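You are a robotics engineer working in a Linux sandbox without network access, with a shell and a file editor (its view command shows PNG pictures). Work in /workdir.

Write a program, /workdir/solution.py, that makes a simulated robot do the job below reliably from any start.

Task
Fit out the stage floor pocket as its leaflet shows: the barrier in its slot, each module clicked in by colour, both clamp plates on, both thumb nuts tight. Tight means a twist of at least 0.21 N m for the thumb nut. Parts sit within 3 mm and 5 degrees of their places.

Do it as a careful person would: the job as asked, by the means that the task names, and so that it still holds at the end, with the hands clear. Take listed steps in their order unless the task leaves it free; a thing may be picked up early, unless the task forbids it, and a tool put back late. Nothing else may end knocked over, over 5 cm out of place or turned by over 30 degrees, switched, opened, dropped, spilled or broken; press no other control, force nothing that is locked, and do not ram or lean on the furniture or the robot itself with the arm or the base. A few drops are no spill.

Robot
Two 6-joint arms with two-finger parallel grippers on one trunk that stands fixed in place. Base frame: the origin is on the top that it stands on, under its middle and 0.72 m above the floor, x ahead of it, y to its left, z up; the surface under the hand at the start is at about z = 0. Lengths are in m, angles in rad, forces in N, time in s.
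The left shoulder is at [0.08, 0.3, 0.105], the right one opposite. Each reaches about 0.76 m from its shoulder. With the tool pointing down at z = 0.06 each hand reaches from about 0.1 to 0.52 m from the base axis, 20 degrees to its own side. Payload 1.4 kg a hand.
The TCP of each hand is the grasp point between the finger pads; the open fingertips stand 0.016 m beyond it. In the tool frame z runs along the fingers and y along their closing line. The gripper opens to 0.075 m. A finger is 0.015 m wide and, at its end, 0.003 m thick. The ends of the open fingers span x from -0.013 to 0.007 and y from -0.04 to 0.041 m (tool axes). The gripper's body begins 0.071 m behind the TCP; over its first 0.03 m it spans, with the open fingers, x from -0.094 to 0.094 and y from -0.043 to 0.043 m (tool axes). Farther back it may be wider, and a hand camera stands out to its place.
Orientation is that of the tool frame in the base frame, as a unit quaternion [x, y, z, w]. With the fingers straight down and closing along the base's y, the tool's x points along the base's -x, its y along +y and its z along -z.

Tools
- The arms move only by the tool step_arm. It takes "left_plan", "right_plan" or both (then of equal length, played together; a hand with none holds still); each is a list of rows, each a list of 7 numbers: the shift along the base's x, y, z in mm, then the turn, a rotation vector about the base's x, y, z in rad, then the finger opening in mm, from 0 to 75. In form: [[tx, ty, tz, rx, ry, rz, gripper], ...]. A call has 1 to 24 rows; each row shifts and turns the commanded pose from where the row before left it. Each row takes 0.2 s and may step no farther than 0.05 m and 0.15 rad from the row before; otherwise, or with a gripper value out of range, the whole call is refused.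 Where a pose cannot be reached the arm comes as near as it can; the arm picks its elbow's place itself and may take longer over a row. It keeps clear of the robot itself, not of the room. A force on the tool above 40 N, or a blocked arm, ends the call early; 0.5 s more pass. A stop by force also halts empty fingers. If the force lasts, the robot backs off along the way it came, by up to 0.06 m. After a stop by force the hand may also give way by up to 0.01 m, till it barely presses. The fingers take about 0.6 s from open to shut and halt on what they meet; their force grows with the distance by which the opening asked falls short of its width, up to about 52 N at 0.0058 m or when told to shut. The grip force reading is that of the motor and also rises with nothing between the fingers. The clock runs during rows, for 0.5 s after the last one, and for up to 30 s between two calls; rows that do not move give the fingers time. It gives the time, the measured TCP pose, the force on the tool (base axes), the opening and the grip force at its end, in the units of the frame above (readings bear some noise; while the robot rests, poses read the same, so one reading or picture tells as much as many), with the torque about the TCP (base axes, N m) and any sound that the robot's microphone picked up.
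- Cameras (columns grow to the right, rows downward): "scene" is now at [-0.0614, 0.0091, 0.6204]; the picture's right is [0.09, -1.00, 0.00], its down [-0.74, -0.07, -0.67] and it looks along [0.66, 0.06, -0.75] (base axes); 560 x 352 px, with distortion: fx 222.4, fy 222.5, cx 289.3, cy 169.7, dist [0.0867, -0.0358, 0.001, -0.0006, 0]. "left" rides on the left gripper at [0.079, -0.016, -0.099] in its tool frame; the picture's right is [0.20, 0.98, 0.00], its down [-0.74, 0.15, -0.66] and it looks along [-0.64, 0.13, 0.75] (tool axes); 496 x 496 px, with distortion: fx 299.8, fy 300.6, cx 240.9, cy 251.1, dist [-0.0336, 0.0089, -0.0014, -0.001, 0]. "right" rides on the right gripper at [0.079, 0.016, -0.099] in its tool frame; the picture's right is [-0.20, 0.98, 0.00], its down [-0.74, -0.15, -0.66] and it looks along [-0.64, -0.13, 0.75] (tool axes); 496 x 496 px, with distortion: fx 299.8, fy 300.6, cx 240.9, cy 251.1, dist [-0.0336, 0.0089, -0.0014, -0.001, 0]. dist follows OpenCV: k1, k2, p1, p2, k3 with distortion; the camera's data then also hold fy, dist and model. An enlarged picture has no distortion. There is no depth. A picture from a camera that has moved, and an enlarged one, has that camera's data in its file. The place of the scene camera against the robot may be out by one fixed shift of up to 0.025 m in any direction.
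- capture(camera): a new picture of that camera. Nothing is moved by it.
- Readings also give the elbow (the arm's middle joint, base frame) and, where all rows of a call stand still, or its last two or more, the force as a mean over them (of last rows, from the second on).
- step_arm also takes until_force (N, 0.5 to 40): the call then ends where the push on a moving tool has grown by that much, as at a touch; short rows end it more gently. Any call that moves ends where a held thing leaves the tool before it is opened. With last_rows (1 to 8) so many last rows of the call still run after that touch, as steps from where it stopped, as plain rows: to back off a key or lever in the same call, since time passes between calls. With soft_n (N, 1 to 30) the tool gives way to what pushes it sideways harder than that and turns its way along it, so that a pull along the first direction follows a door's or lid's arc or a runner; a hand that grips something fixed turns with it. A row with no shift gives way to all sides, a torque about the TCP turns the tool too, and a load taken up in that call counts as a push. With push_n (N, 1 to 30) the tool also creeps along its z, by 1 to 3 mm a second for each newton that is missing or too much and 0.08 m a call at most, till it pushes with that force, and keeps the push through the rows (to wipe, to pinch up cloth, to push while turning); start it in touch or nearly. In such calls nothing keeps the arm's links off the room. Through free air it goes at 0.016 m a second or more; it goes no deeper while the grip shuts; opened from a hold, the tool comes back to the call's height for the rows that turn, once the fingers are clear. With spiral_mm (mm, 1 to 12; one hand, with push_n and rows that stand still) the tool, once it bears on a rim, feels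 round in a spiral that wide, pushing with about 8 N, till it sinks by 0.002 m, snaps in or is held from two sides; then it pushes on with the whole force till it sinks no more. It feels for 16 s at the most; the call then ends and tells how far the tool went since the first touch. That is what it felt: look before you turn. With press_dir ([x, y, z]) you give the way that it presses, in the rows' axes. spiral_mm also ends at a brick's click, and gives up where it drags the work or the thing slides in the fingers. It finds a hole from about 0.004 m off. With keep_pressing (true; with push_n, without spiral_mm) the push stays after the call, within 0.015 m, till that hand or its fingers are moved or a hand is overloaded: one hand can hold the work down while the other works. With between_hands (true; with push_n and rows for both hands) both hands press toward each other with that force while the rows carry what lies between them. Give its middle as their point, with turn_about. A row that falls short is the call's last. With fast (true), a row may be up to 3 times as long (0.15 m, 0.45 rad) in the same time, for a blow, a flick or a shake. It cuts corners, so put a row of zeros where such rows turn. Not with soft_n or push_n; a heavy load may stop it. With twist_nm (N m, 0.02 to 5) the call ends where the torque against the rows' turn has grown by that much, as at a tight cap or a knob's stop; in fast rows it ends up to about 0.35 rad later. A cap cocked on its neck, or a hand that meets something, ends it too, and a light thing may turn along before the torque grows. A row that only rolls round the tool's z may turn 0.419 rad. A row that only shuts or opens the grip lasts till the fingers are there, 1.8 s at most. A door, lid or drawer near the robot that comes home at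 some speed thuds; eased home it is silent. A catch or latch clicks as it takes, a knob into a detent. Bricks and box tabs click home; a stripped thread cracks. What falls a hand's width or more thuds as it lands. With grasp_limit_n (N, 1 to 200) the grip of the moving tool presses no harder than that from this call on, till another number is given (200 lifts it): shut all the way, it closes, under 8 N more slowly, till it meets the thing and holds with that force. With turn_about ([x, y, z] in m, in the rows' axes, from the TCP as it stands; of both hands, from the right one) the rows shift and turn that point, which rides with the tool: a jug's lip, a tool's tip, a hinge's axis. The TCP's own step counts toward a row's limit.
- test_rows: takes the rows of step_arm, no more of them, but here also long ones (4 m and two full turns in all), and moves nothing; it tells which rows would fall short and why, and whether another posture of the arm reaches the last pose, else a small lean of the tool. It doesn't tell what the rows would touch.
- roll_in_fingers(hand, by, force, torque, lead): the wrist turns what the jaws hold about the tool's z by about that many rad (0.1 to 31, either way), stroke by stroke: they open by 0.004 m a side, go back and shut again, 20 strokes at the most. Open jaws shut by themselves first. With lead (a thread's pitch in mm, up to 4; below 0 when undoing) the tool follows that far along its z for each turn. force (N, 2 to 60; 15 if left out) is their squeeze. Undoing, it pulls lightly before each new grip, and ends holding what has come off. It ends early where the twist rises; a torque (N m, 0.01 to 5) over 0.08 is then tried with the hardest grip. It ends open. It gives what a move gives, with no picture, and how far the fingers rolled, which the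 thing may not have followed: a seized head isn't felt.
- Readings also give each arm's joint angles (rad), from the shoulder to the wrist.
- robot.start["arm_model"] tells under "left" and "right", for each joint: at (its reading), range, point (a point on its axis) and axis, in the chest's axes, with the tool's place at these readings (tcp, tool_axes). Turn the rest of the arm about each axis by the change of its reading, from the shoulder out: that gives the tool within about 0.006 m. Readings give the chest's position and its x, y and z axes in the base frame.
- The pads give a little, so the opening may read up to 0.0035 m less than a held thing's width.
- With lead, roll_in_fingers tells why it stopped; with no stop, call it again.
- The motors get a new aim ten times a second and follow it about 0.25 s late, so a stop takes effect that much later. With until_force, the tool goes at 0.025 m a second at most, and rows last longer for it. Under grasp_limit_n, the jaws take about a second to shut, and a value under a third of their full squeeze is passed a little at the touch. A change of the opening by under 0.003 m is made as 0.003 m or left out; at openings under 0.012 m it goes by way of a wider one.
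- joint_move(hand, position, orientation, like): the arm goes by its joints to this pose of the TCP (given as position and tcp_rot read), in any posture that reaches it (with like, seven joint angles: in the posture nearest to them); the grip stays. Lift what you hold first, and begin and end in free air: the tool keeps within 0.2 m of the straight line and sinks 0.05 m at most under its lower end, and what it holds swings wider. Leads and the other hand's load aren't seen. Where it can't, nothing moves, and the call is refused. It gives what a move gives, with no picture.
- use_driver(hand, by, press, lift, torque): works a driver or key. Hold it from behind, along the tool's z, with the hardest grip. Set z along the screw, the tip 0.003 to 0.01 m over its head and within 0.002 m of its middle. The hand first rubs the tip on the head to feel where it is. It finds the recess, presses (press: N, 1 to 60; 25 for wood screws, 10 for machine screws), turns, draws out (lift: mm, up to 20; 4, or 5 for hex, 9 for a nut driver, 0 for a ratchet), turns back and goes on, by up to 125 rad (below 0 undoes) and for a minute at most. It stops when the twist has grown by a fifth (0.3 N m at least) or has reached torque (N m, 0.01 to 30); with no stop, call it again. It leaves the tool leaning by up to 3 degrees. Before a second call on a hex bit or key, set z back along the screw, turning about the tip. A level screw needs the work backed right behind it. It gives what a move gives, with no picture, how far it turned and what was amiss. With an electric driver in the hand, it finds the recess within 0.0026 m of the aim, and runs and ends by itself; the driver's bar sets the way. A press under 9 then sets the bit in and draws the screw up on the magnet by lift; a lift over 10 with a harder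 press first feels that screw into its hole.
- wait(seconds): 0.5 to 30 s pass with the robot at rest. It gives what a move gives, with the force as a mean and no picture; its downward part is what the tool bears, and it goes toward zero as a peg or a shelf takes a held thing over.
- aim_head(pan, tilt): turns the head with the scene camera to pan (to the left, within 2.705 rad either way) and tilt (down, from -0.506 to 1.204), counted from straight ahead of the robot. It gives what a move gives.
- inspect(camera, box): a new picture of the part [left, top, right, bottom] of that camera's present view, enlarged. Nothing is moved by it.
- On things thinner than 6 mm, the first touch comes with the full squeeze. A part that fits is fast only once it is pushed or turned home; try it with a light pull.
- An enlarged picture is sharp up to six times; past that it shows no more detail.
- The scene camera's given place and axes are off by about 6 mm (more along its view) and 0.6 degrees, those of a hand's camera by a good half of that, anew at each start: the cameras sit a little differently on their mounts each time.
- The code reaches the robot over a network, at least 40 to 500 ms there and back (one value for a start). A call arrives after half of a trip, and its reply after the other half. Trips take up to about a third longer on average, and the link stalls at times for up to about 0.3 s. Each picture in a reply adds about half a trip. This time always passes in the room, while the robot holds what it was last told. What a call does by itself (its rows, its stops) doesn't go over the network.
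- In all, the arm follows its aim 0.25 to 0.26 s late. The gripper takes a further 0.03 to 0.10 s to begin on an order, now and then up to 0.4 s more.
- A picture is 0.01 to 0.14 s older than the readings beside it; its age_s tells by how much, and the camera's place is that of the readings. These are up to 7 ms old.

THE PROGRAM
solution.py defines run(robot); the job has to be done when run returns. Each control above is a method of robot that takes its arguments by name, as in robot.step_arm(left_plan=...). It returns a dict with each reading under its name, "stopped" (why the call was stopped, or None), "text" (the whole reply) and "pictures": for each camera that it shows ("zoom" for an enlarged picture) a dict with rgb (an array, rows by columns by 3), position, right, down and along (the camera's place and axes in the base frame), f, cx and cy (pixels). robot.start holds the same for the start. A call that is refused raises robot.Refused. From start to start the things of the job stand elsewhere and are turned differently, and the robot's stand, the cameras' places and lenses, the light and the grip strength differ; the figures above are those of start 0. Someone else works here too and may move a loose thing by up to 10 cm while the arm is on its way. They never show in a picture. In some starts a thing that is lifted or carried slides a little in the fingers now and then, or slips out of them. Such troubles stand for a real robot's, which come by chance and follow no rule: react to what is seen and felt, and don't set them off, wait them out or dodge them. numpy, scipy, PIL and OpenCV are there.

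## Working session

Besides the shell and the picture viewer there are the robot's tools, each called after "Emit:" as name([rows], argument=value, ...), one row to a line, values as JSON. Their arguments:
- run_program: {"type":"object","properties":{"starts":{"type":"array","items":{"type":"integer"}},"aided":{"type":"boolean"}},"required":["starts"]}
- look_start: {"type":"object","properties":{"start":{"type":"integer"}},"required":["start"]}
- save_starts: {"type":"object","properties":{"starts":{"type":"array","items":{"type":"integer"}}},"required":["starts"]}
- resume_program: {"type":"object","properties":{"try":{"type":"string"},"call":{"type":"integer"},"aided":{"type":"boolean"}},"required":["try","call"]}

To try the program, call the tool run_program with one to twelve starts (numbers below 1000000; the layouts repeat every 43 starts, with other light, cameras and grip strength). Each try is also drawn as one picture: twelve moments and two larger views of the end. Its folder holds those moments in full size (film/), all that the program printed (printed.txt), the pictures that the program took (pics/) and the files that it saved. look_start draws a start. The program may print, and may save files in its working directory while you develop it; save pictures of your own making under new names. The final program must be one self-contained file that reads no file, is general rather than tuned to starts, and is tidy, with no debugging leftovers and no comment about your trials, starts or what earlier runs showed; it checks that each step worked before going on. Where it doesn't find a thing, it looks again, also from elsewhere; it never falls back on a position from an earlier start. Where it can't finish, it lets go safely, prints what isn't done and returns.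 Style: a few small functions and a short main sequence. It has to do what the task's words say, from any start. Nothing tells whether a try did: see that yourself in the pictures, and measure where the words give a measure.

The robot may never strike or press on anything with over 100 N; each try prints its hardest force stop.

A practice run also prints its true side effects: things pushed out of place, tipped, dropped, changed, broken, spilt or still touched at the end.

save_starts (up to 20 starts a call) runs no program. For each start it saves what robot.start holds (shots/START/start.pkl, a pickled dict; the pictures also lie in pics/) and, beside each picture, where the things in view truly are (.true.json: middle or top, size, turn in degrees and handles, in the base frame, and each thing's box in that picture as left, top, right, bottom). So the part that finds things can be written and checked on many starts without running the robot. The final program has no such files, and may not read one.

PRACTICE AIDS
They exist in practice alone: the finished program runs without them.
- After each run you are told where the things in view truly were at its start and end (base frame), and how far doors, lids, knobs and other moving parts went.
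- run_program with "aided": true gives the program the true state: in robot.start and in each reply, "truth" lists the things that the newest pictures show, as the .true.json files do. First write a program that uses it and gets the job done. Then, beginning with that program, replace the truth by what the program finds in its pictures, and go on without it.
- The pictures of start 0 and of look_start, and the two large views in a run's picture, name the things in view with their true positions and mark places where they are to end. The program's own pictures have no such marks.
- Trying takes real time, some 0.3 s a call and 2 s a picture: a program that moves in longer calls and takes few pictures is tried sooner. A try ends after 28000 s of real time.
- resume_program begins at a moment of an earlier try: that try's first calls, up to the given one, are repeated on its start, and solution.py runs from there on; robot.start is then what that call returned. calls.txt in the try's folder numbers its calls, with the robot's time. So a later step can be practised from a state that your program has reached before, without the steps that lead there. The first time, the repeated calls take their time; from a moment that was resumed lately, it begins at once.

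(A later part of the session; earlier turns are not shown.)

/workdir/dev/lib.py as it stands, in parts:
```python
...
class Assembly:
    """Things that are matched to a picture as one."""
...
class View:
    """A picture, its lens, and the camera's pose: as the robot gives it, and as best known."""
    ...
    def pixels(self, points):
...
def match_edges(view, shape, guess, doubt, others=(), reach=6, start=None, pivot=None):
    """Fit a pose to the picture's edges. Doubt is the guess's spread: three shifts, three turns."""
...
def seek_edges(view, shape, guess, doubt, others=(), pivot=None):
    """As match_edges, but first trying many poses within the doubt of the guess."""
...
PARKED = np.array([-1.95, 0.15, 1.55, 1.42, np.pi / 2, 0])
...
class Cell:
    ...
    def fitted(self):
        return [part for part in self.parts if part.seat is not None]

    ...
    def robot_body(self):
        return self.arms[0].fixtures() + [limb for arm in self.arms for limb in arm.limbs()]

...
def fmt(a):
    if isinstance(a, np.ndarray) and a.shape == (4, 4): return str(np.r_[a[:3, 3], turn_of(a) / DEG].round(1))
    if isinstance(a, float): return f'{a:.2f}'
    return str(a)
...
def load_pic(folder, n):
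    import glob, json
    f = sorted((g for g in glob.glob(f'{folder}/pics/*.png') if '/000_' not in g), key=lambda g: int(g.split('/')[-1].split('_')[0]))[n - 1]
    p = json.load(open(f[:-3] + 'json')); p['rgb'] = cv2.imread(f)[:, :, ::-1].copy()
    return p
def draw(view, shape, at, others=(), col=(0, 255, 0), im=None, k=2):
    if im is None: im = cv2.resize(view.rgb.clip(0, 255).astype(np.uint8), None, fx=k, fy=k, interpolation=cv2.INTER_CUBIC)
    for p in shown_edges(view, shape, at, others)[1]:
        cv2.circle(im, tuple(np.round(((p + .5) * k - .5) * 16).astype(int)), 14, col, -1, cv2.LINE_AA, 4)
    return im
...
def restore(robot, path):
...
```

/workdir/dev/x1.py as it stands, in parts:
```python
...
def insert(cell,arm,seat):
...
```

```bash
cd /workdir; cat dev/show.sh dev/pm.py; grep -n "DROP\|TROUBLE\|IMPASSE\|fallen\|askew\|DONE\|search" runs/020_start0/notes.txt | cut -c1-200 | head -70
```

```text
#!/bin/bash
# show.sh folder pattern [width]
grep -E "$2" /workdir/runs/$1/notes.txt | sed 's/np.int64//g; s/np.float64//g; s/np.float32//g; s/\[ */[/g; s/  */ /g; s/ \]/]/g' | cut -c1-${3:-160}
"""pm.py FOLDER n n n ... -> /tmp/m.png montage of program pictures"""
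import sys, glob, cv2, numpy as np
folder = '/workdir/runs/' + sys.argv[1]
files = sorted((g for g in glob.glob(f'{folder}/pics/*.png') if '/000_' not in g), key=lambda g: int(g.split('/')[-1].split('_')[0]))
ims = []
for n in sys.argv[2:]:
    im = cv2.imread(files[int(n) - 1]); k = 420 / im.shape[0]; im = cv2.resize(im, None, fx=k, fy=k)[:, :420]
    im = np.pad(im, ((0, 0), (0, 420 - im.shape[1]), (0, 0)))
    cv2.putText(im, n, (5, 20), 0, .7, (0, 255, 255), 2); ims.append(im)
while len(ims) % 3 and len(ims) > 3: ims.append(ims[0] * 0)
cv2.imwrite('/tmp/m.png', np.vstack([np.hstack(ims[k:k + 3]) for k in range(0, len(ims), 3)]))
51:67 p24 111s DROP red barrier [   3.4   -1.8   84.1    9.     1.7 -179.7]
53:67 p24 111s TROUBLE the red barrier has slipped out of the fingers
71:85 p35 124s fallen seated 0.7226143 228 [ 2.  -5.8 50.2 -7.   1.2 -0.4]
72:85 p35 124s fallen red barrier [ 2.  -5.8 50.2 -7.   1.2 -0.4] [ 2.42 -3.3  71.05] true [ 4. 15. 46. -1. 90.]
76:89 p36 145s askew red barrier [1.46] [  5.4  -4.9  41.6   0.8 124.3 127.4]
127:148 p52 232s DONE red barrier [-1.  0. 45. -0.  0.]
151:176 p58 268s DONE orange module [-98.  46.  47.   0.   1.]
186:216 p68 322s DONE white module [-42.  46.  47.   0.   1.]
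222:279 p78 406s DONE white module [43. 46. 48.  0.  2.]
251:315 p85 457s DONE orange module [99. 46. 48. -0.  2.]
290:376 p95 545s DONE red module [-98. -46.  47.  -1.   0.]
303:394 p97 569s TROUBLE something is in the way of the blue module
316:471 p100 614s DROP blue module [-176.6 -220.2   46.4   91.2   57.    64.9]
318:471 p100 614s TROUBLE the blue module has slipped out of the fingers
334:514 p113 650s askew blue module [0.51] [-181.2 -256.9    0.5    0.8    0.5   55.4]
340:516 p113 655s TROUBLE something is in the way of the blue module
342:536 p113 674s TROUBLE no grip gets the blue module to its seat
343:545 p113 674s TROUBLE no grip gets the blue module to its seat
344:545 p113 674s IMPASSE the blue module could not be fitted
368:571 p119 710s DONE yellow module [ 42. -46.  48.  -0.   1.]
384:596 p122 743s TROUBLE the green module has slipped out of the fingers
419:663 p140 828s DROP green module [ 259.5 -183.6   45.5    0.4   -0.8   29.2]
421:663 p140 828s TROUBLE the green module has slipped out of the fingers
480:780 p165 968s DONE green module [ 98. -46.  48.   0.   2.]
496:801 p169 999s DROP dark plate [-305.    50.5   52.8   -0.9    2.9  174.6]
498:801 p169 999s TROUBLE the dark plate has slipped out of the fingers
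524:834 p185 1031s TROUBLE the pocket is not where it was seen
553:882 p202 1086s TROUBLE the pocket is not where it was seen
570:912 p207 1127s TROUBLE the pocket is not where it was seen
587:943 p212 1168s TROUBLE the pocket is not where it was seen
591:958 p213 1193s IMPASSE the dark plate could not be fitted
606:974 p217 1215s TROUBLE the pocket is not where it was seen
607:976 p217 1219s DROP dark plate [ 10.4 -36.9 113.3   2.7   2.2   0.1]
620:1030 p229 1253s askew dark plate [0.84] [  2.9 -97.8  15.5   8.5  17.9 170.9]
624:1059 p229 1267s TROUBLE no grip gets the dark plate to its seat
635:1110 p241 1292s askew dark plate [0.04] [ 52.2 -14.1  13.7 -41.   -6.1  16.3]
637:1110 p241 1292s TROUBLE the dark plate is not where it was seen
649:1159 p253 1328s askew dark plate [0.52] [  5.5 -97.9  13.1   7.3  16.6 170.5]
653:1188 p253 1346s TROUBLE no grip gets the dark plate to its seat
654:1213 p253 1346s TROUBLE no grip gets the dark plate to its seat
655:1213 p253 1346s IMPASSE the dark plate could not be fitted
674:1231 p258 1378s TROUBLE the pocket is not where it was seen
676:1235 p258 1383s DROP purple nut [ -9.1  47.1 114.5  -0.1  -0.2 -30. ]
687:1253 p269 1397s fallen seated 0.5029975 94 [-9.8 43.9 53.7  1.5  3.8 -0.7]
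688:1253 p269 1397s askew purple nut [0.93] [-10.8  28.5  56.1 -21.4 151.   44.4]
689:1253 p269 1397s fallen purple nut [ -9.1  20.2  65.5 -21.4 151.   44.4] [-6.65 25.25 58.45] true [ -6.  24.  60. -41. 143.]
690:1255 p269 1397s TROUBLE no grip gets the purple nut to its seat
706:1279 p291 1411s fallen seated 0.5153788 102 [-9.3 43.6 54.1 -0.1  2.4 -0.5]
707:1279 p291 1411s askew purple nut [0.93] [-10.8  28.5  56.1 -21.2 151.   44.4]
708:1279 p291 1411s fallen purple nut [ -9.1  20.2  65.5 -21.2 151.   44.4] [-6.65 25.24 58.46] true [ -6.  24.  60. -41. 143.]
709:1281 p291 1411s TROUBLE no grip gets the purple nut to its seat
710:1283 p291 1411s TROUBLE no grip gets the purple nut to its seat
711:1285 p291 1411s TROUBLE no grip gets the purple nut to its seat
712:1285 p291 1411s IMPASSE the purple nut could not be fitted
714:1287 p291 1411s TROUBLE no grip gets the purple nut to its seat
715:1289 p291 1411s TROUBLE no grip gets the purple nut to its seat
731:1313 p313 1426s fallen seated 0.5142298 113 [ -1.9 -43.8  93.9   2.5   5.9  -1. ]
732:1313 p313 1426s askew purple nut [0.93] [-10.7  28.5  56.1 -21.1 151.   44.3]
733:1313 p313 1426s fallen purple nut [ -9.1  20.2  65.5 -21.1 151.   44.3] [-6.64 25.24 58.45] true [ -6.  24.  60. -41. 143.]
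734:1315 p313 1426s TROUBLE no grip gets the purple nut to its seat
735:1317 p313 1426s TROUBLE no grip gets the purple nut to its seat
736:1319 p313 1426s TROUBLE no grip gets the purple nut to its seat
737:1319 p313 1426s IMPASSE the purple nut could not be fitted
```

View /workdir/runs/020_start0/film.png

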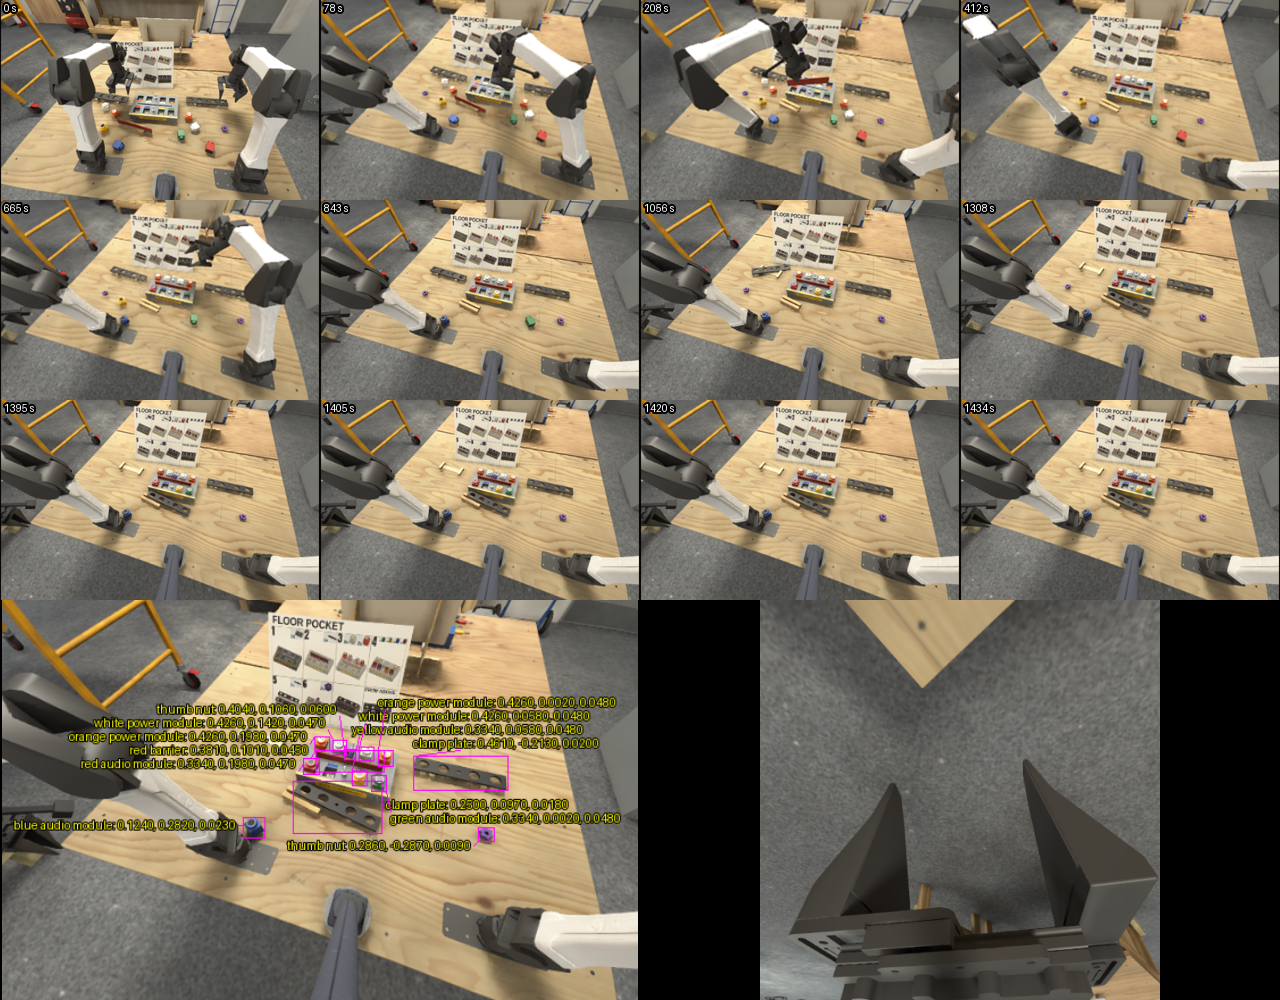

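```bash
cd /workdir && sed -n '291,343p;499,556p' runs/020_start0/notes.txt | sed 's/\[ */[/g; s/  */ /g; s/ \]/]/g' | cut -c1-210
```

```text
376 p95 545s CHECKPOINT 6
377 p95 545s route left 20 900 0
386 p95 552s plan blue module 27 0:51 0:2 [60. -180. 0. 0. 0. 120.]
387 p95 552s route left 20 900 0
390 p96 563s pocket left 0.8844742 359 [1.03 -0.62 -2.6 0.05 -0.41 0.37]
390 p96 563s look 0.6951128 [0.71]
390 p96 563s spot blue module 0.6951128 0.7934814 141 [-0.47 0.15 0.7 -0.36 -0.25 0.] [-160.5 -234.6 17.7 74.6 59.3 59.2]
392 p97 566s look 0.76604235 [0.79]
392 p97 566s spot blue module 0.76604235 0.8541667 144 [-0.74 -2.24 -1.51 -0.38 -0.75 1.2] [-160.8 -237. 15.5 73.8 59.8 60.4]
393 p97 568s reply left None ["left hand out of reach, approached as far as the arm can: row 1 (row 1: the arm would meet the robot's body; short by 0.013 m and 0.035 rad)"]
393 p97 568s at grip [2.17 1.99 29.48 0.63 0.06 -1.19] False
394 p97 569s reply left None ["left hand out of reach, approached as far as the arm can: row 1 (row 1: the arm would meet the robot's body; short by 0.008 m and 0.017 rad)"]
394 p97 569s TROUBLE something is in the way of the blue module
397 p97 573s reply left None ["left hand out of reach, approached as far as the arm can: row 6 (row 6: the arm would meet the robot's body; short by 0.002 m and 0.052 rad)"]
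398 p97 573s route left 20 900 0
453 p97 583s plan blue module 196 1:130 1:89 0:13 [200.1 -8.5 17. 80.9 46.7 46.7]
457 p97 583s route right 20 900 150
461 p98 600s look 0.7632624 [0.85]
461 p98 600s spot blue module 0.7632624 0.7895598 168 [-4.03 -2.14 1.81 0.49 1.42 -0.06] [-164.2 -237.4 18.8 76. 61.1 59.7]
463 p99 603s look 0.8138002 [0.83]
463 p99 603s spot blue module 0.8138002 0.8329337 165 [-5.87 0.66 3.88 0.04 -0.94 -0.22] [-166. -234.6 20.9 74.1 59.3 60.6]
464 p99 605s at grip [-0.56 -0.26 8.19 0.47 0.59 -0.3] False
466 p99 608s closed 47.20 46.00 52.30 [-4.71 1.53 6.05 0.23 1.44 0.38]
468 p100 610s grasp blue module 0.42691216 0.5602016 121 47.20 [0.15 0.39 -0.34 0.04 -0.29 -0.04] [-19.31 3.98 21.84 7.08 -12.68 -2.12]
470 p100 610s route right 20 900 190
471 p100 614s DROP blue module [-176.6 -220.2 46.4 91.2 57. 64.9]
471 p100 614s reply right dev drop ['held thing left (dev)']
471 p100 614s TROUBLE the blue module has slipped out of the fingers
472 p100 614s route right 20 900 0
476 p101 625s follow 0.86497116 [-1.3 0.8 0. 0. -0. 0.]
487 p111 627s head view 9 0.88650656 1306 [3.59 0.38 11.27 0.42 0.18 0.37]
487 p111 627s found blue module 0.745052 [-180.9 -256.8 0. 0. 0. 55.9]
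487 p111 627s found green module 0.90171194 [154.7 -135.1 17. 89.8 6.6 6.6]
487 p111 627s found yellow module 0.73279285 [-243.1 -159.1 0. 0. 0. 43.3]
487 p111 627s found purple nut 1.1770363 [385.2 -94.3 0. 0. -0. -18.6]
487 p111 627s found purple nut 1.1118098 [-371.6 -127.3 0. -0. 0. -4.5]
487 p111 627s found dark plate 1.1117296 [315.4 90.9 0. 0. -0. -1.1]
487 p111 627s found dark plate 1.0818799 [-314.2 62.7 0. 0. -0. 175.9]
503 p111 627s plan blue module 78 1:69 0:17 [200. -240. 0. 0. 0. 30.]
508 p111 627s route right 20 900 190
512 p112 649s look 0.5826087 [0.58]
512 p112 649s spot blue module 0.5826087 0.88461536 104 [-5.25 -2.66 3.33 -0.18 0.25 -0.24] [-186.2 -259.4 3.3 -0. 0.3 55.7]
513 p112 650s reply right None ["right hand out of reach, approached as far as the arm can: row 3 (row 3: the arm would meet the robot's body; short by 0.007 m and 0.0 rad)"]
514 p113 650s askew blue module [0.51] [-181.2 -256.9 0.5 0.8 0.5 55.4]
514 p113 650s look 0.5122678 [0.51, 0.51]
514 p113 650s spot blue module 0.5122678 0.89310735 104 [0.07 -0.31 0.55 0.28 0.28 -0.34] [-180.9 -257.1 0.5 0.4 0.1 55.4]
515 p113 654s reply right None ["right hand out of reach, approached as far as the arm can: row 1 (row 1: the arm would meet the robot's body; short by 0.004 m and 0.035 rad)"]
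515 p113 654s at grip [-2.49 3.4 43.75 -0.92 -0.12 0.3] False
516 p113 655s reply right None ["right hand out of reach, approached as far as the arm can: row 4 (row 4: the arm would meet the robot's body; short by 0.006 m and 0.0 rad)"]
516 p113 655s TROUBLE something is in the way of the blue module
524 p113 659s route right 20 900 190
536 p113 674s TROUBLE no grip gets the blue module to its seat
545 p113 674s TROUBLE no grip gets the blue module to its seat
802 p169 999s route left 20 900 0
805 p170 1006s follow 0.63259596 [-0.9 -15.5 -0. 0.1 0. 0.2]
816 p180 1007s head view 9 0.87394536 1481 [1.45 -14.38 11.25 0.42 -0.01 0.48]
816 p180 1007s found blue module 0.6024947 [-180.7 -256.8 0. 0. 0. 55.9]
816 p180 1007s found purple nut 1.1567879 [385.5 -94. 0. 0. -0. 41.]
816 p180 1007s found purple nut 1.0916812 [-370.5 -127.4 0. 0. -0. 55.1]
816 p180 1007s found dark plate 1.1047724 [315.5 90.7 0. 0. -0. -1.1]
816 p180 1007s found dark plate 0.97757626 [-300.2 68.4 16. 0. 0. 27.]
816 p180 1007s plan dark plate 8 0:18 [0. 46. 60. 0. 0. 0.]
817 p180 1007s route left 20 900 0
820 p181 1018s look 0.50237566 [0.63]
820 p181 1018s spot dark plate 0.6346228 0.93544567 248 [-1.99 22.34 -5.98 -0.42 4.09 3.74] [-302.1 90.8 10. 0.6 4.1 30.7]
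820 p181 1018s plan dark plate 4 0:18 [0. 46. 60. 0. 0. 0.]
821 p181 1018s route left 20 900 0
823 p182 1020s look 0.7829896 []
823 p182 1020s spot dark plate 0.7829896 0.89105403 195 [-1.49 -1.09 1.59 0.83 1.38 0.17] [-303.6 89.7 11.6 1.7 5.3 30.9]
825 p183 1022s look 0.8130058 []
825 p183 1022s spot dark plate 0.8130058 0.9045226 199 [0.72 0.01 -1.35 0.38 -0.26 -0.26] [-302.9 89.7 10.3 2. 4.9 30.6]
826 p183 1024s at grip [-0.95 0.48 -0.26 -0.07 0.11 0.16] False
827 p183 1025s closed 47.60 48.00 52.00 [-0.7 0.16 -1.32 -0.06 0.11 0.07]
829 p184 1027s grasp dark plate 0.959942 0.96839625 187 47.60 [-0.73 -0.32 -0.37 0.17 0.09 0.77] [-0.76 -0.32 -0.34 0.23 0.09 0.78]
832 p184 1027s route left 20 900 120
834 p185 1031s pocket left 0.38763165 495 [1.03 -4.4 0.13 -1.37 0.92 -0.17]
834 p185 1031s grasp dark plate 0.92287153 0.92774963 182 47.20 [0.01 0.03 -0. -0.01 -0.02 -0.01] [-0.02 0.08 0.06 -0.27 -0.06 0.02]
834 p185 1031s sight [4.9 52.8 111.5 1.5 -0.9 -0.2] true [4. 36. 114. -0. 1.]
834 p185 1031s TROUBLE the pocket is not where it was seen
839 p185 1034s route left 20 900 120
841 p186 1038s grasp dark plate 0.3012116 0.97965306 182 47.20 [0.04 0.04 0.02 -0. -0. 0.] [0.8 -0.05 4.26 -0.1 1.11 -0.63]
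842 p186 1041s laid [2.77 -0.87 0.17 0.31 -0.51 -0.04]
849 p186 1049s route left 20 900 0
852 p187 1056s follow 0.62200636 [-0.8 -17.3 -0. 0. 0. -0.6]
863 p197 1057s head view 9 0.8904904 1481 [-2.4 -32.21 11.11 0.42 0.1 -0.05]
863 p197 1057s found blue module None None
863 p197 1057s found purple nut 1.1286454 [385. -94.1 0. 0. -0. -18.8]
863 p197 1057s found purple nut 1.1049862 [-370.6 -127.2 0. 0. 0. 54.8]
863 p197 1057s found dark plate 1.1089017 [311.7 82.7 16. -0. 0. -0.2]
863 p197 1057s found dark plate 0.95184886 [-298.6 68.8 16. 0. 0. 27.3]
863 p197 1057s plan dark plate 8 0:18 [0. 46. 60. 0. 0. 0.]
864 p197 1057s route left 20 900 0
867 p198 1072s look 0.48941344 [0.77]
867 p198 1072s spot dark plate 0.7730261 0.90601504 266 [-1.48 36.97 -6.83 -0.1 4.09 3.97] [-300. 105.8 9.2 0.9 4. 31.2]
867 p198 1072s plan dark plate 8 0:18 [0. 46. 60. 0. 0. 0.]
868 p198 1072s route left 20 900 0
870 p199 1074s look 0.45316726 [0.57]
870 p199 1074s spot dark plate 0.56609243 0.92746115 193 [-1.55 -1.05 -5.85 -0.87 4.09 0.18] [-301.4 104.8 10.2 0.3 4.2 31.4]
872 p200 1076s look 0.6778454 []
872 p200 1076s spot dark plate 0.6778454 0.9128205 195 [-4.96 -1.97 0.68 0.47 0.89 0.44] [-304.8 103.8 16.7 0.7 0.7 31.9]
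873 p200 1078s at grip [1.92 0.68 -1.14 -0.05 0.17 -0.23] True
875 p200 1080s closed 47.60 48.00 51.60 [0.06 1.02 -2.79 0.38 -0.23 0.01]
877 p201 1082s grasp dark plate 0.9575996 0.9576906 188 47.60 [0.41 -0.32 -0.46 -0.09 -0.32 0.16] [0.38 -0.29 -0.36 -0.69 -0.38 0.3]
880 p201 1082s route left 20 900 120
882 p202 1086s pocket left 0.2505902 512 [-0.79 1.67 -1.69 1.6 -0.02 0.52]
882 p202 1086s grasp dark plate 0.9055916 0.90087986 188 47.60 [0.06 0. 0.01 -0. -0.01 -0.01] [0.04 0.04 0.07 -0.29 -0.05 0.06]
882 p202 1086s sight [-3.9 48.4 108.1 3.6 3.7 0.1] true [-4. 15. 111. -0. 6.]
882 p202 1086s TROUBLE the pocket is not where it was seen
887 p202 1089s route left 20 900 120
889 p203 1093s grasp dark plate 0.9403738 0.95156676 188 47.60 [-0.03 -0.01 -0.01 -0. 0.01 0.] [-0.06 0.01 0.06 -0.38 -0.03 0.09]
890 p203 1096s laid [-0.7 -2.81 -2.54 -0.45 0.56 0.06]
```

```bash
cd /workdir && for s in 0 2 4 5; do echo start $s; dev/show.sh 020_start$s "follow|head view (6|9)" 100 | head -14; done
```

```text
start 0
21 p13 18s head view 9 0.9528961 808 [0.29 0.59 14.52 0.25 -0.05 0.21]
74 p25 123s follow 0.7684075 [-1.5 0.8 -0. 0. 0. 0.1]
85 p35 124s head view 9 0.80473197 808 [-0.06 0.5 14.63 0.25 -0.07 0.19]
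476 p101 625s follow 0.86497116 [-1.3 0.8 0. 0. -0. 0.]
487 p111 627s head view 9 0.88650656 1306 [3.59 0.38 11.27 0.42 0.18 0.37]
603 p123 756s follow 0.8681291 [-1.3 0.6 -0. 0. -0. 0.1]
614 p133 758s head view 9 0.8811966 1396 [2.97 0.71 11.58 0.39 0.14 0.34]
670 p141 841s follow 0.86396474 [-1.3 0.6 -0. 0. -0. 0.1]
681 p151 843s head view 9 0.8830852 1395 [3.17 0.83 11.5 0.39 0.15 0.36]
805 p170 1006s follow 0.63259596 [-0.9 -15.5 -0. 0.1 0. 0.2]
816 p180 1007s head view 9 0.87394536 1481 [1.45 -14.38 11.25 0.42 -0.01 0.48]
852 p187 1056s follow 0.62200636 [-0.8 -17.3 -0. 0. 0. -0.6]
863 p197 1057s head view 9 0.8904904 1481 [-2.4 -32.21 11.11 0.42 0.1 -0.05]
983 p218 1232s follow 0.86045504 [-1.4 0.6 -0. 0. -0. 0.1]
start 2
21 p13 18s head view 9 0.9598816 808 [-5.73 -2.37 5.39 0.29 -0.35 0.06]
78 p27 131s follow 0.7887016 [-1. 0.6 0. 0. 0. 0.1]
89 p37 132s head view 9 0.8007418 808 [-5.6 -2.41 5.51 0.29 -0.35 0.06]
140 p45 236s follow 0.7715858 [-0.8 0.7 0. 0. 0. -0.]
151 p55 238s head view 9 0.80321705 808 [-5.79 -2.47 5.43 0.3 -0.36 0.06]
152 p56 238s follow 0.77692753 [-0.8 0.7 0. 0. 0. -0.]
163 p66 250s head view 9 0.80443126 808 [-5.73 -2.53 5.38 0.3 -0.36 0.06]
179 p69 287s follow 0.7642395 [-0.8 0.7 0. 0. 0. -0.]
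190 p79 289s head view 9 0.8053083 808 [-5.74 -2.44 5.38 0.3 -0.36 0.06]
201 p81 328s follow 0.7638665 [-0.8 0.7 0. 0. 0. -0.]
212 p91 329s head view 9 0.8087669 808 [-5.5 -2.49 5.26 0.31 -0.34 0.07]
375 p109 502s follow 0.7740727 [-0.8 0.7 0. 0. 0. -0.]
386 p119 503s head view 9 0.81272984 904 [-6.03 -2.46 5.32 0.3 -0.39 0.06]
612 p174 821s follow 0.79739404 [-0.8 0.6 0. 0. 0. -0.]
start 4
21 p13 19s head view 9 0.96196187 808 [2.62 1.76 8.35 0.07 0.08 0.23]
327 p81 544s follow 0.87293303 [-1.4 0.8 -0. 0. 0. 0.1]
338 p91 546s head view 9 0.9125398 1048 [0.94 2.42 9.64 -0.03 -0.05 0.17]
351 p94 583s follow 0.8831653 [-1.2 0.7 -0. 0. -0. 0.1]
362 p104 585s head view 9 0.91282004 1048 [0.98 2.36 9.6 -0.02 -0.04 0.18]
468 p125 763s follow 0.88442963 [-1.2 0.6 -0. 0. -0. 0.1]
479 p135 765s head view 9 0.92318696 1122 [1.03 2.5 9.84 -0.05 -0.03 0.17]
start 5
18 p10 21s head view 6 0.95923394 808 [3.91 0.06 8.4 0.08 0.25 0.16]
181 p46 309s follow 0.8963983 [-1.1 1.4 0. 0. -0. 0.2]
189 p53 311s head view 6 0.9555044 977 [4.47 0.01 8.27 0.1 0.31 0.15]
639 p116 954s follow 0.85944957 [-0.9 1.2 0. 0. 0. 0.1]
647 p123 957s head view 6 0.87816125 1310 [6.88 -0.59 6.46 0.22 0.46 0.27]
840 p151 1242s follow 0.86254144 [-1. 1.3 -0. 0. -0. 0.2]
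848 p158 1244s head view 6 0.8674392 1488 [7.53 -0.69 6.58 0.22 0.5 0.3]
909 p171 1357s follow 0.83520037 [-0.8 1.1 -0. -0. -0. 0.1]
917 p178 1359s head view 6 0.78372854 1577 [8.3 -2.55 5.18 0.42 0.54 0.35]
991 p199 1486s follow 0.6639761 [-0.6 -15.9 -0. 0. 0. 0.7]
999 p206 1489s head view 6 0.7768819 1572 [11.5 -17.08 6.04 0.28 0.45 0.94]
1161 p232 1767s follow 0.77207166 [-0.9 0.5 -0. -0. -0. 0.5]
1169 p239 1769s head view 6 0.71386486 1578 [13.75 -15.52 7.73 0.09 0.6 1.04]
1257 p247 1909s follow 0.7667416 [-0.9 0.6 -0. -0. -0. 0.5]
```

```bash
cd /workdir && cat > dev/t26.py <<'EOF'
import sys, pickle; sys.path.insert(0, '/workdir/dev')
from lib import *
os.chdir('/tmp')
class R: start=None; Refused=Exception
F='/workdir/runs/020_start0'
cell = restore(R(), f'{F}/cp_9.pkl')
for a in cell.arms: a.q = PARKED.copy()
v=View(load_pic(F,170)); v.at=cell.whole.at; shape=Assembly([cell.pocket]+cell.fitted())
for size in 1,3,10,50:
    m=seek_edges(v, shape, np.eye(4), (size, size, 0.1, 0.001, 0.001, size / 400), cell.robot_body()); print(size,m.support,m.count,fmt(m.at))
m=match_edges(v, shape, np.eye(4), (3,3,.1,.001,.001,.01), cell.robot_body(),3); print(m.support,fmt(m.at))
im=draw(v,shape,np.eye(4),k=6); c=(v.pixels(np.array([0,0,40.]))*6).astype(int)
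cv2.imwrite('/tmp/m.png',im[c[1]-200:c[1]+200,c[0]-350:c[0]+350,::-1])
EOF
python3 dev/t26.py
```

```text
1 0.8745651 1484 [-1.3  0.6 -0.   0.  -0.   0.1]
3 0.6236223 1496 [ -0.8 -16.1  -0.    0.    0.    0.2]
10 0.6334206 1497 [ -0.8 -16.5  -0.    0.    0.    0.1]
50 0.62480813 1498 [ -0.8 -16.8  -0.    0.    0.   -0. ]
0.8717865 [-1.3  0.5 -0.   0.  -0.   0.1]
```

```bash
cd /workdir && for s in 2 4 5; do echo start $s; dev/show.sh 020_start$s "DROP|TROUBLE|IMPASSE|fallen|askew|DONE|search|reply" 175 | grep -v "dev drop" | head -$((s==4?30:48)); done
```

```text
start 2
71 p26 118s DROP red barrier [5.2 1.5 59.2 -0.1 -6.3 0.3]
71 p26 118s TROUBLE the red barrier has slipped out of the fingers
89 p37 132s fallen seated 0.7449136 228 [4.4 -4.3 49.2 -7.9 1.1 -0.7]
89 p37 132s fallen red barrier [4.4 -4.3 49.2 -7.9 1.1 -0.7] [4.85 -1.47 70.02] true [7. 16. 46. -2. 90.]
93 p38 152s askew red barrier [1.45] [7.8 -4.5 42.4 1.2 124. 127.4]
119 p44 201s TROUBLE the red barrier is not where it was seen
126 p44 213s reply right stopped in row 9 (right hand): the force on the tool changed by as much as was asked; the commanded pose now lies on the row's line, as far along as t
163 p66 250s fallen seated 0.5046141 173 [3.8 -0.5 43.6 -3.5 0.7 0.9]
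163 p66 250s askew red barrier [1.18] [-30.5 0.5 48.2 87. 19.9 18.1]
163 p66 250s fallen red barrier [-30.8 1.8 46.6 87. 19.9 18.1] [-22.15 -17.37 47.] true [-23. -16. 46. 23. 90.]
172 p68 274s TROUBLE the red barrier is not where it was seen
190 p79 289s fallen seated 0.5032894 169 [3.8 -0.3 43.3 -3.6 0.7 0.8]
190 p79 289s askew red barrier [1.17] [-30.5 0.5 48.2 87. 20. 18.1]
190 p79 289s fallen red barrier [-30.8 1.7 46.6 87. 20. 18.1] [-22.1 -17.4 47.04] true [-23. -16. 46. 23. 90.]
194 p80 313s TROUBLE the red barrier is not where it was seen
212 p91 329s fallen seated 0.53144413 172 [3.7 -0.3 43.2 -3.8 1. 1.]
212 p91 329s askew red barrier [1.18] [-30.5 0.6 48.1 87. 20. 18.1]
212 p91 329s fallen red barrier [-30.8 1.7 46.6 87. 20. 18.1] [-22.1 -17.39 47.04] true [-23. -16. 46. 23. 90.]
221 p93 354s TROUBLE the red barrier is not where it was seen
224 p93 359s IMPASSE the red barrier could not be fitted
287 p103 426s DONE orange module [-98. 46. 47. -1. 0.]
368 p108 489s TROUBLE the white module is not where it was seen
444 p129 602s DONE white module [-41. 46. 48. -0. 2.]
530 p152 714s TROUBLE the white module does not go in
595 p172 791s TROUBLE the white module does not go in
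678 p203 899s TROUBLE the white module does not go in
744 p223 977s TROUBLE the white module does not go in
820 p246 1069s TROUBLE the white module does not go in
834 p247 1090s IMPASSE the white module could not be fitted
887 p257 1175s DONE orange module [98. 46. 47. 0. 1.]
893 p258 1183s TROUBLE the red module is not where it was seen
926 p272 1234s DROP red module [162.5 -319. 69.2 37.2 106.8 106.1]
926 p272 1234s TROUBLE the red module has slipped out of the fingers
1055 p310 1390s TROUBLE the red module does not go in
1120 p330 1467s TROUBLE the red module does not go in
1186 p350 1552s TROUBLE the red module does not go in
1201 p351 1575s IMPASSE the red module could not be fitted
1246 p354 1623s reply right None ['right hand out of reach, approached as far as the arm can: row 7 (row 7: joint 4 at its end (1 is at the shoulder); short by 0.006 m and 0.0
1341 p378 1753s TROUBLE the blue module does not go in
1374 p382 1796s DROP blue module [-167.6 -157.2 47.3 0.5 0.4 -119.1]
1374 p382 1796s TROUBLE the blue module has slipped out of the fingers
1520 p420 1958s TROUBLE the blue module does not go in
1619 p451 2090s TROUBLE the blue module does not go in
1686 p471 2180s TROUBLE the blue module does not go in
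1711 p473 2222s IMPASSE the blue module could not be fitted
1765 p479 2265s reply left stopped in row 6 (left hand): the held thing left the tool; the commanded pose is now the measured one ['stopped in row 6 (left hand): the held thin
1765 p479 2265s TROUBLE the yellow module has slipped out of the fingers
1833 p501 2356s DONE yellow module [42. -46. 47. -1. 0.]
start 4
53 p20 100s search yellow module 0.00 None
60 p21 117s search yellow module 0.00 None
66 p22 131s search yellow module 0.00 None
71 p23 142s search yellow module 0.00 None
76 p24 152s search yellow module 0.00 None
81 p25 159s search yellow module 0.00 None
87 p26 173s search yellow module 0.00 None
94 p27 194s search yellow module 0.6602008 [-306.8 -227.9 16.8 71.8 65.4 65.6]
134 p41 250s DONE red barrier [-1. 0. 45. -0. 0.]
219 p60 372s DONE orange module [-98. 46. 47. -1. 1.]
292 p74 481s DONE white module [-41. 46. 48. 0. 2.]
320 p80 530s TROUBLE the white module is not where it was seen
344 p93 569s TROUBLE the white module is not where it was seen
421 p117 688s DONE white module [42. 46. 47. -1. 1.]
461 p124 750s DROP orange module [215.3 4. 37.9 0.3 -0.9 -178.9]
461 p124 750s TROUBLE the orange module has slipped out of the fingers
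505 p141 813s DONE orange module [98. 46. 47. 1. 0.]
574 p155 920s DONE red module [-98. -46. 48. -0. 1.]
623 p165 990s DONE blue module [-42. -46. 47. 0. 0.]
717 p179 1099s DONE yellow module [42. -46. 47. 0. 0.]
791 p196 1209s DONE green module [98. -46. 48. 0. 1.]
859 p209 1307s DONE dark plate [1. 45. 64. -0. 0.]
888 p218 1348s DONE dark plate [-1. -47. 64. 0. 0.]
936 p225 1420s reply left None ['left hand out of reach, approached as far as the arm can: row 2 (row 2: joint 4 at its end (1 is at the shoulder); short by 0.005 m and 0.035 
945 p225 1440s reply left None ['left hand out of reach, approached as far as the arm can: row 2 (row 2: joint 4 at its end (1 is at the shoulder); short by 0.005 m and 0.035 
954 p225 1460s reply left None ['left hand out of reach, approached as far as the arm can: row 2 (row 2: joint 4 at its end (1 is at the shoulder); short by 0.005 m and 0.035 
963 p225 1479s reply left None ['left hand out of reach, approached as far as the arm can: row 2 (row 2: joint 4 at its end (1 is at the shoulder); short by 0.005 m and 0.035 
973 p225 1499s reply left None ['left hand out of reach, approached as far as the arm can: row 1 (row 1: joint 4 at its end (1 is at the shoulder); short by 0.004 m and 0.017 
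992 p225 1538s reply left None ['left hand out of reach, approached as far as the arm can: row 2 (row 2: joint 4 at its end (1 is at the shoulder); short by 0.005 m and 0.035 
1009 p225 1575s reply left None ['left hand out of reach, approached as far as the arm can: row 2 (row 2: joint 4 at its end (1 is at the shoulder); short by 0.005 m and 0.035
start 5
82 p30 154s DONE red barrier [0. 0. 45. -0. 0.]
116 p38 212s DONE orange module [-98. 46. 47. 0. 0.]
174 p45 295s DROP white module [-237.6 -82.4 62.2 68.3 -70.1 -69.8]
174 p45 295s TROUBLE the white module has slipped out of the fingers
248 p66 434s DONE white module [-42. 46. 48. 0. 1.]
375 p81 598s DONE white module [43. 46. 48. -0. 2.]
518 p95 750s DONE orange module [98. 46. 47. 0. 1.]
579 p105 858s DONE red module [-98. -46. 47. 0. 0.]
630 p115 939s DROP blue module [-41.9 -46.1 34. 0.2 0.2 -179.9]
630 p115 939s TROUBLE the blue module has slipped out of the fingers
647 p123 957s fallen seated 0.8130081 123 [-40.6 -44.7 31.9 2.6 -3.7 0.]
647 p123 957s fallen blue module [-40.6 -44.7 31.9 2.6 -3.7 0.] [-42.1 -45.77 54.83] true [-42. -47. 57. -0. 1.]
651 p124 973s askew blue module [0.61, -0.0] [-43.3 -46. 36.7 1.8 3.1 -0.6]
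653 p125 979s askew blue module [0.39] [-46. -60.5 40.5 -35.1 -96.1 -121.8]
675 p129 1013s DONE blue module [-42. -46. 48. -1. 2.]
739 p139 1123s DONE yellow module [42. -46. 47. -0. 0.]
836 p150 1234s DROP green module [224.9 -14.2 39.8 -1.8 0.5 150.]
836 p150 1234s TROUBLE the green module has slipped out of the fingers
875 p164 1294s DONE green module [98. -46. 47. -1. 0.]
902 p170 1343s DROP dark plate [0.9 45.8 87.5 0.2 0.4 0.1]
902 p170 1343s TROUBLE the dark plate has slipped out of the fingers
972 p197 1449s TROUBLE the dark plate does not go in
1017 p210 1526s TROUBLE the pocket is not where it was seen
1049 p215 1584s TROUBLE the pocket is not where it was seen
1082 p220 1646s TROUBLE the pocket is not where it was seen
1096 p221 1668s IMPASSE the dark plate could not be fitted
1112 p225 1688s TROUBLE the pocket is not where it was seen
1142 p230 1731s TROUBLE the pocket is not where it was seen
1209 p244 1837s TROUBLE the pocket is not where it was seen
1250 p246 1891s TROUBLE the dark plate is not where it was seen
1307 p257 1957s TROUBLE the dark plate is not where it was seen
1310 p257 1964s IMPASSE the dark plate could not be fitted
1324 p261 1989s TROUBLE the pocket is not where it was seen
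1350 p266 2030s TROUBLE the pocket is not where it was seen
1390 p279 2092s TROUBLE the pocket is not where it was seen
1418 p284 2140s TROUBLE the pocket is not where it was seen
1419 p284 2143s DROP purple nut [-9.4 38. 114.3 -2.9 0.1 119.5]
1434 p292 2160s fallen seated 0.5276561 115 [-8.1 45.9 75.3 -0.6 -3.8 0.8]
1434 p292 2160s askew purple nut [0.81] [-9.8 44.9 42.1 55.2 3.2 0.3]
1434 p292 2160s fallen purple nut [-9.7 38.1 50. 55.2 3.2 0.3] [-9.26 30.68 55.08] true [-9. 14. 74. -2. 44.]
1474 p293 2190s askew purple nut [0.3, 0.27] [-13.6 56.1 44.5 19.5 6.3 11.2]
1474 p293 2190s TROUBLE the purple nut is not where it was seen
1477 p293 2198s IMPASSE the purple nut could not be fitted
1492 p304 2210s fallen seated 0.41102767 107 [10.8 -45.5 77.3 -1.3 -2.7 -0.2]
1492 p304 2210s askew purple nut [0.87] [1.3 57.1 42.2 36.3 1.6 -4.8]
1492 p304 2210s fallen purple nut [0.9 53. 47. 36.3 1.6 -4.8] [0.9 47.66 54.27] true [-9. 14. 74. -2. 44.]
1535 p305 2242s askew purple nut [0.41, 0.13] [-9.6 96.5 44.8 142.6 46.7 -18.5]
1566 p305 2259s TROUBLE no grip gets the purple nut to its seat
```

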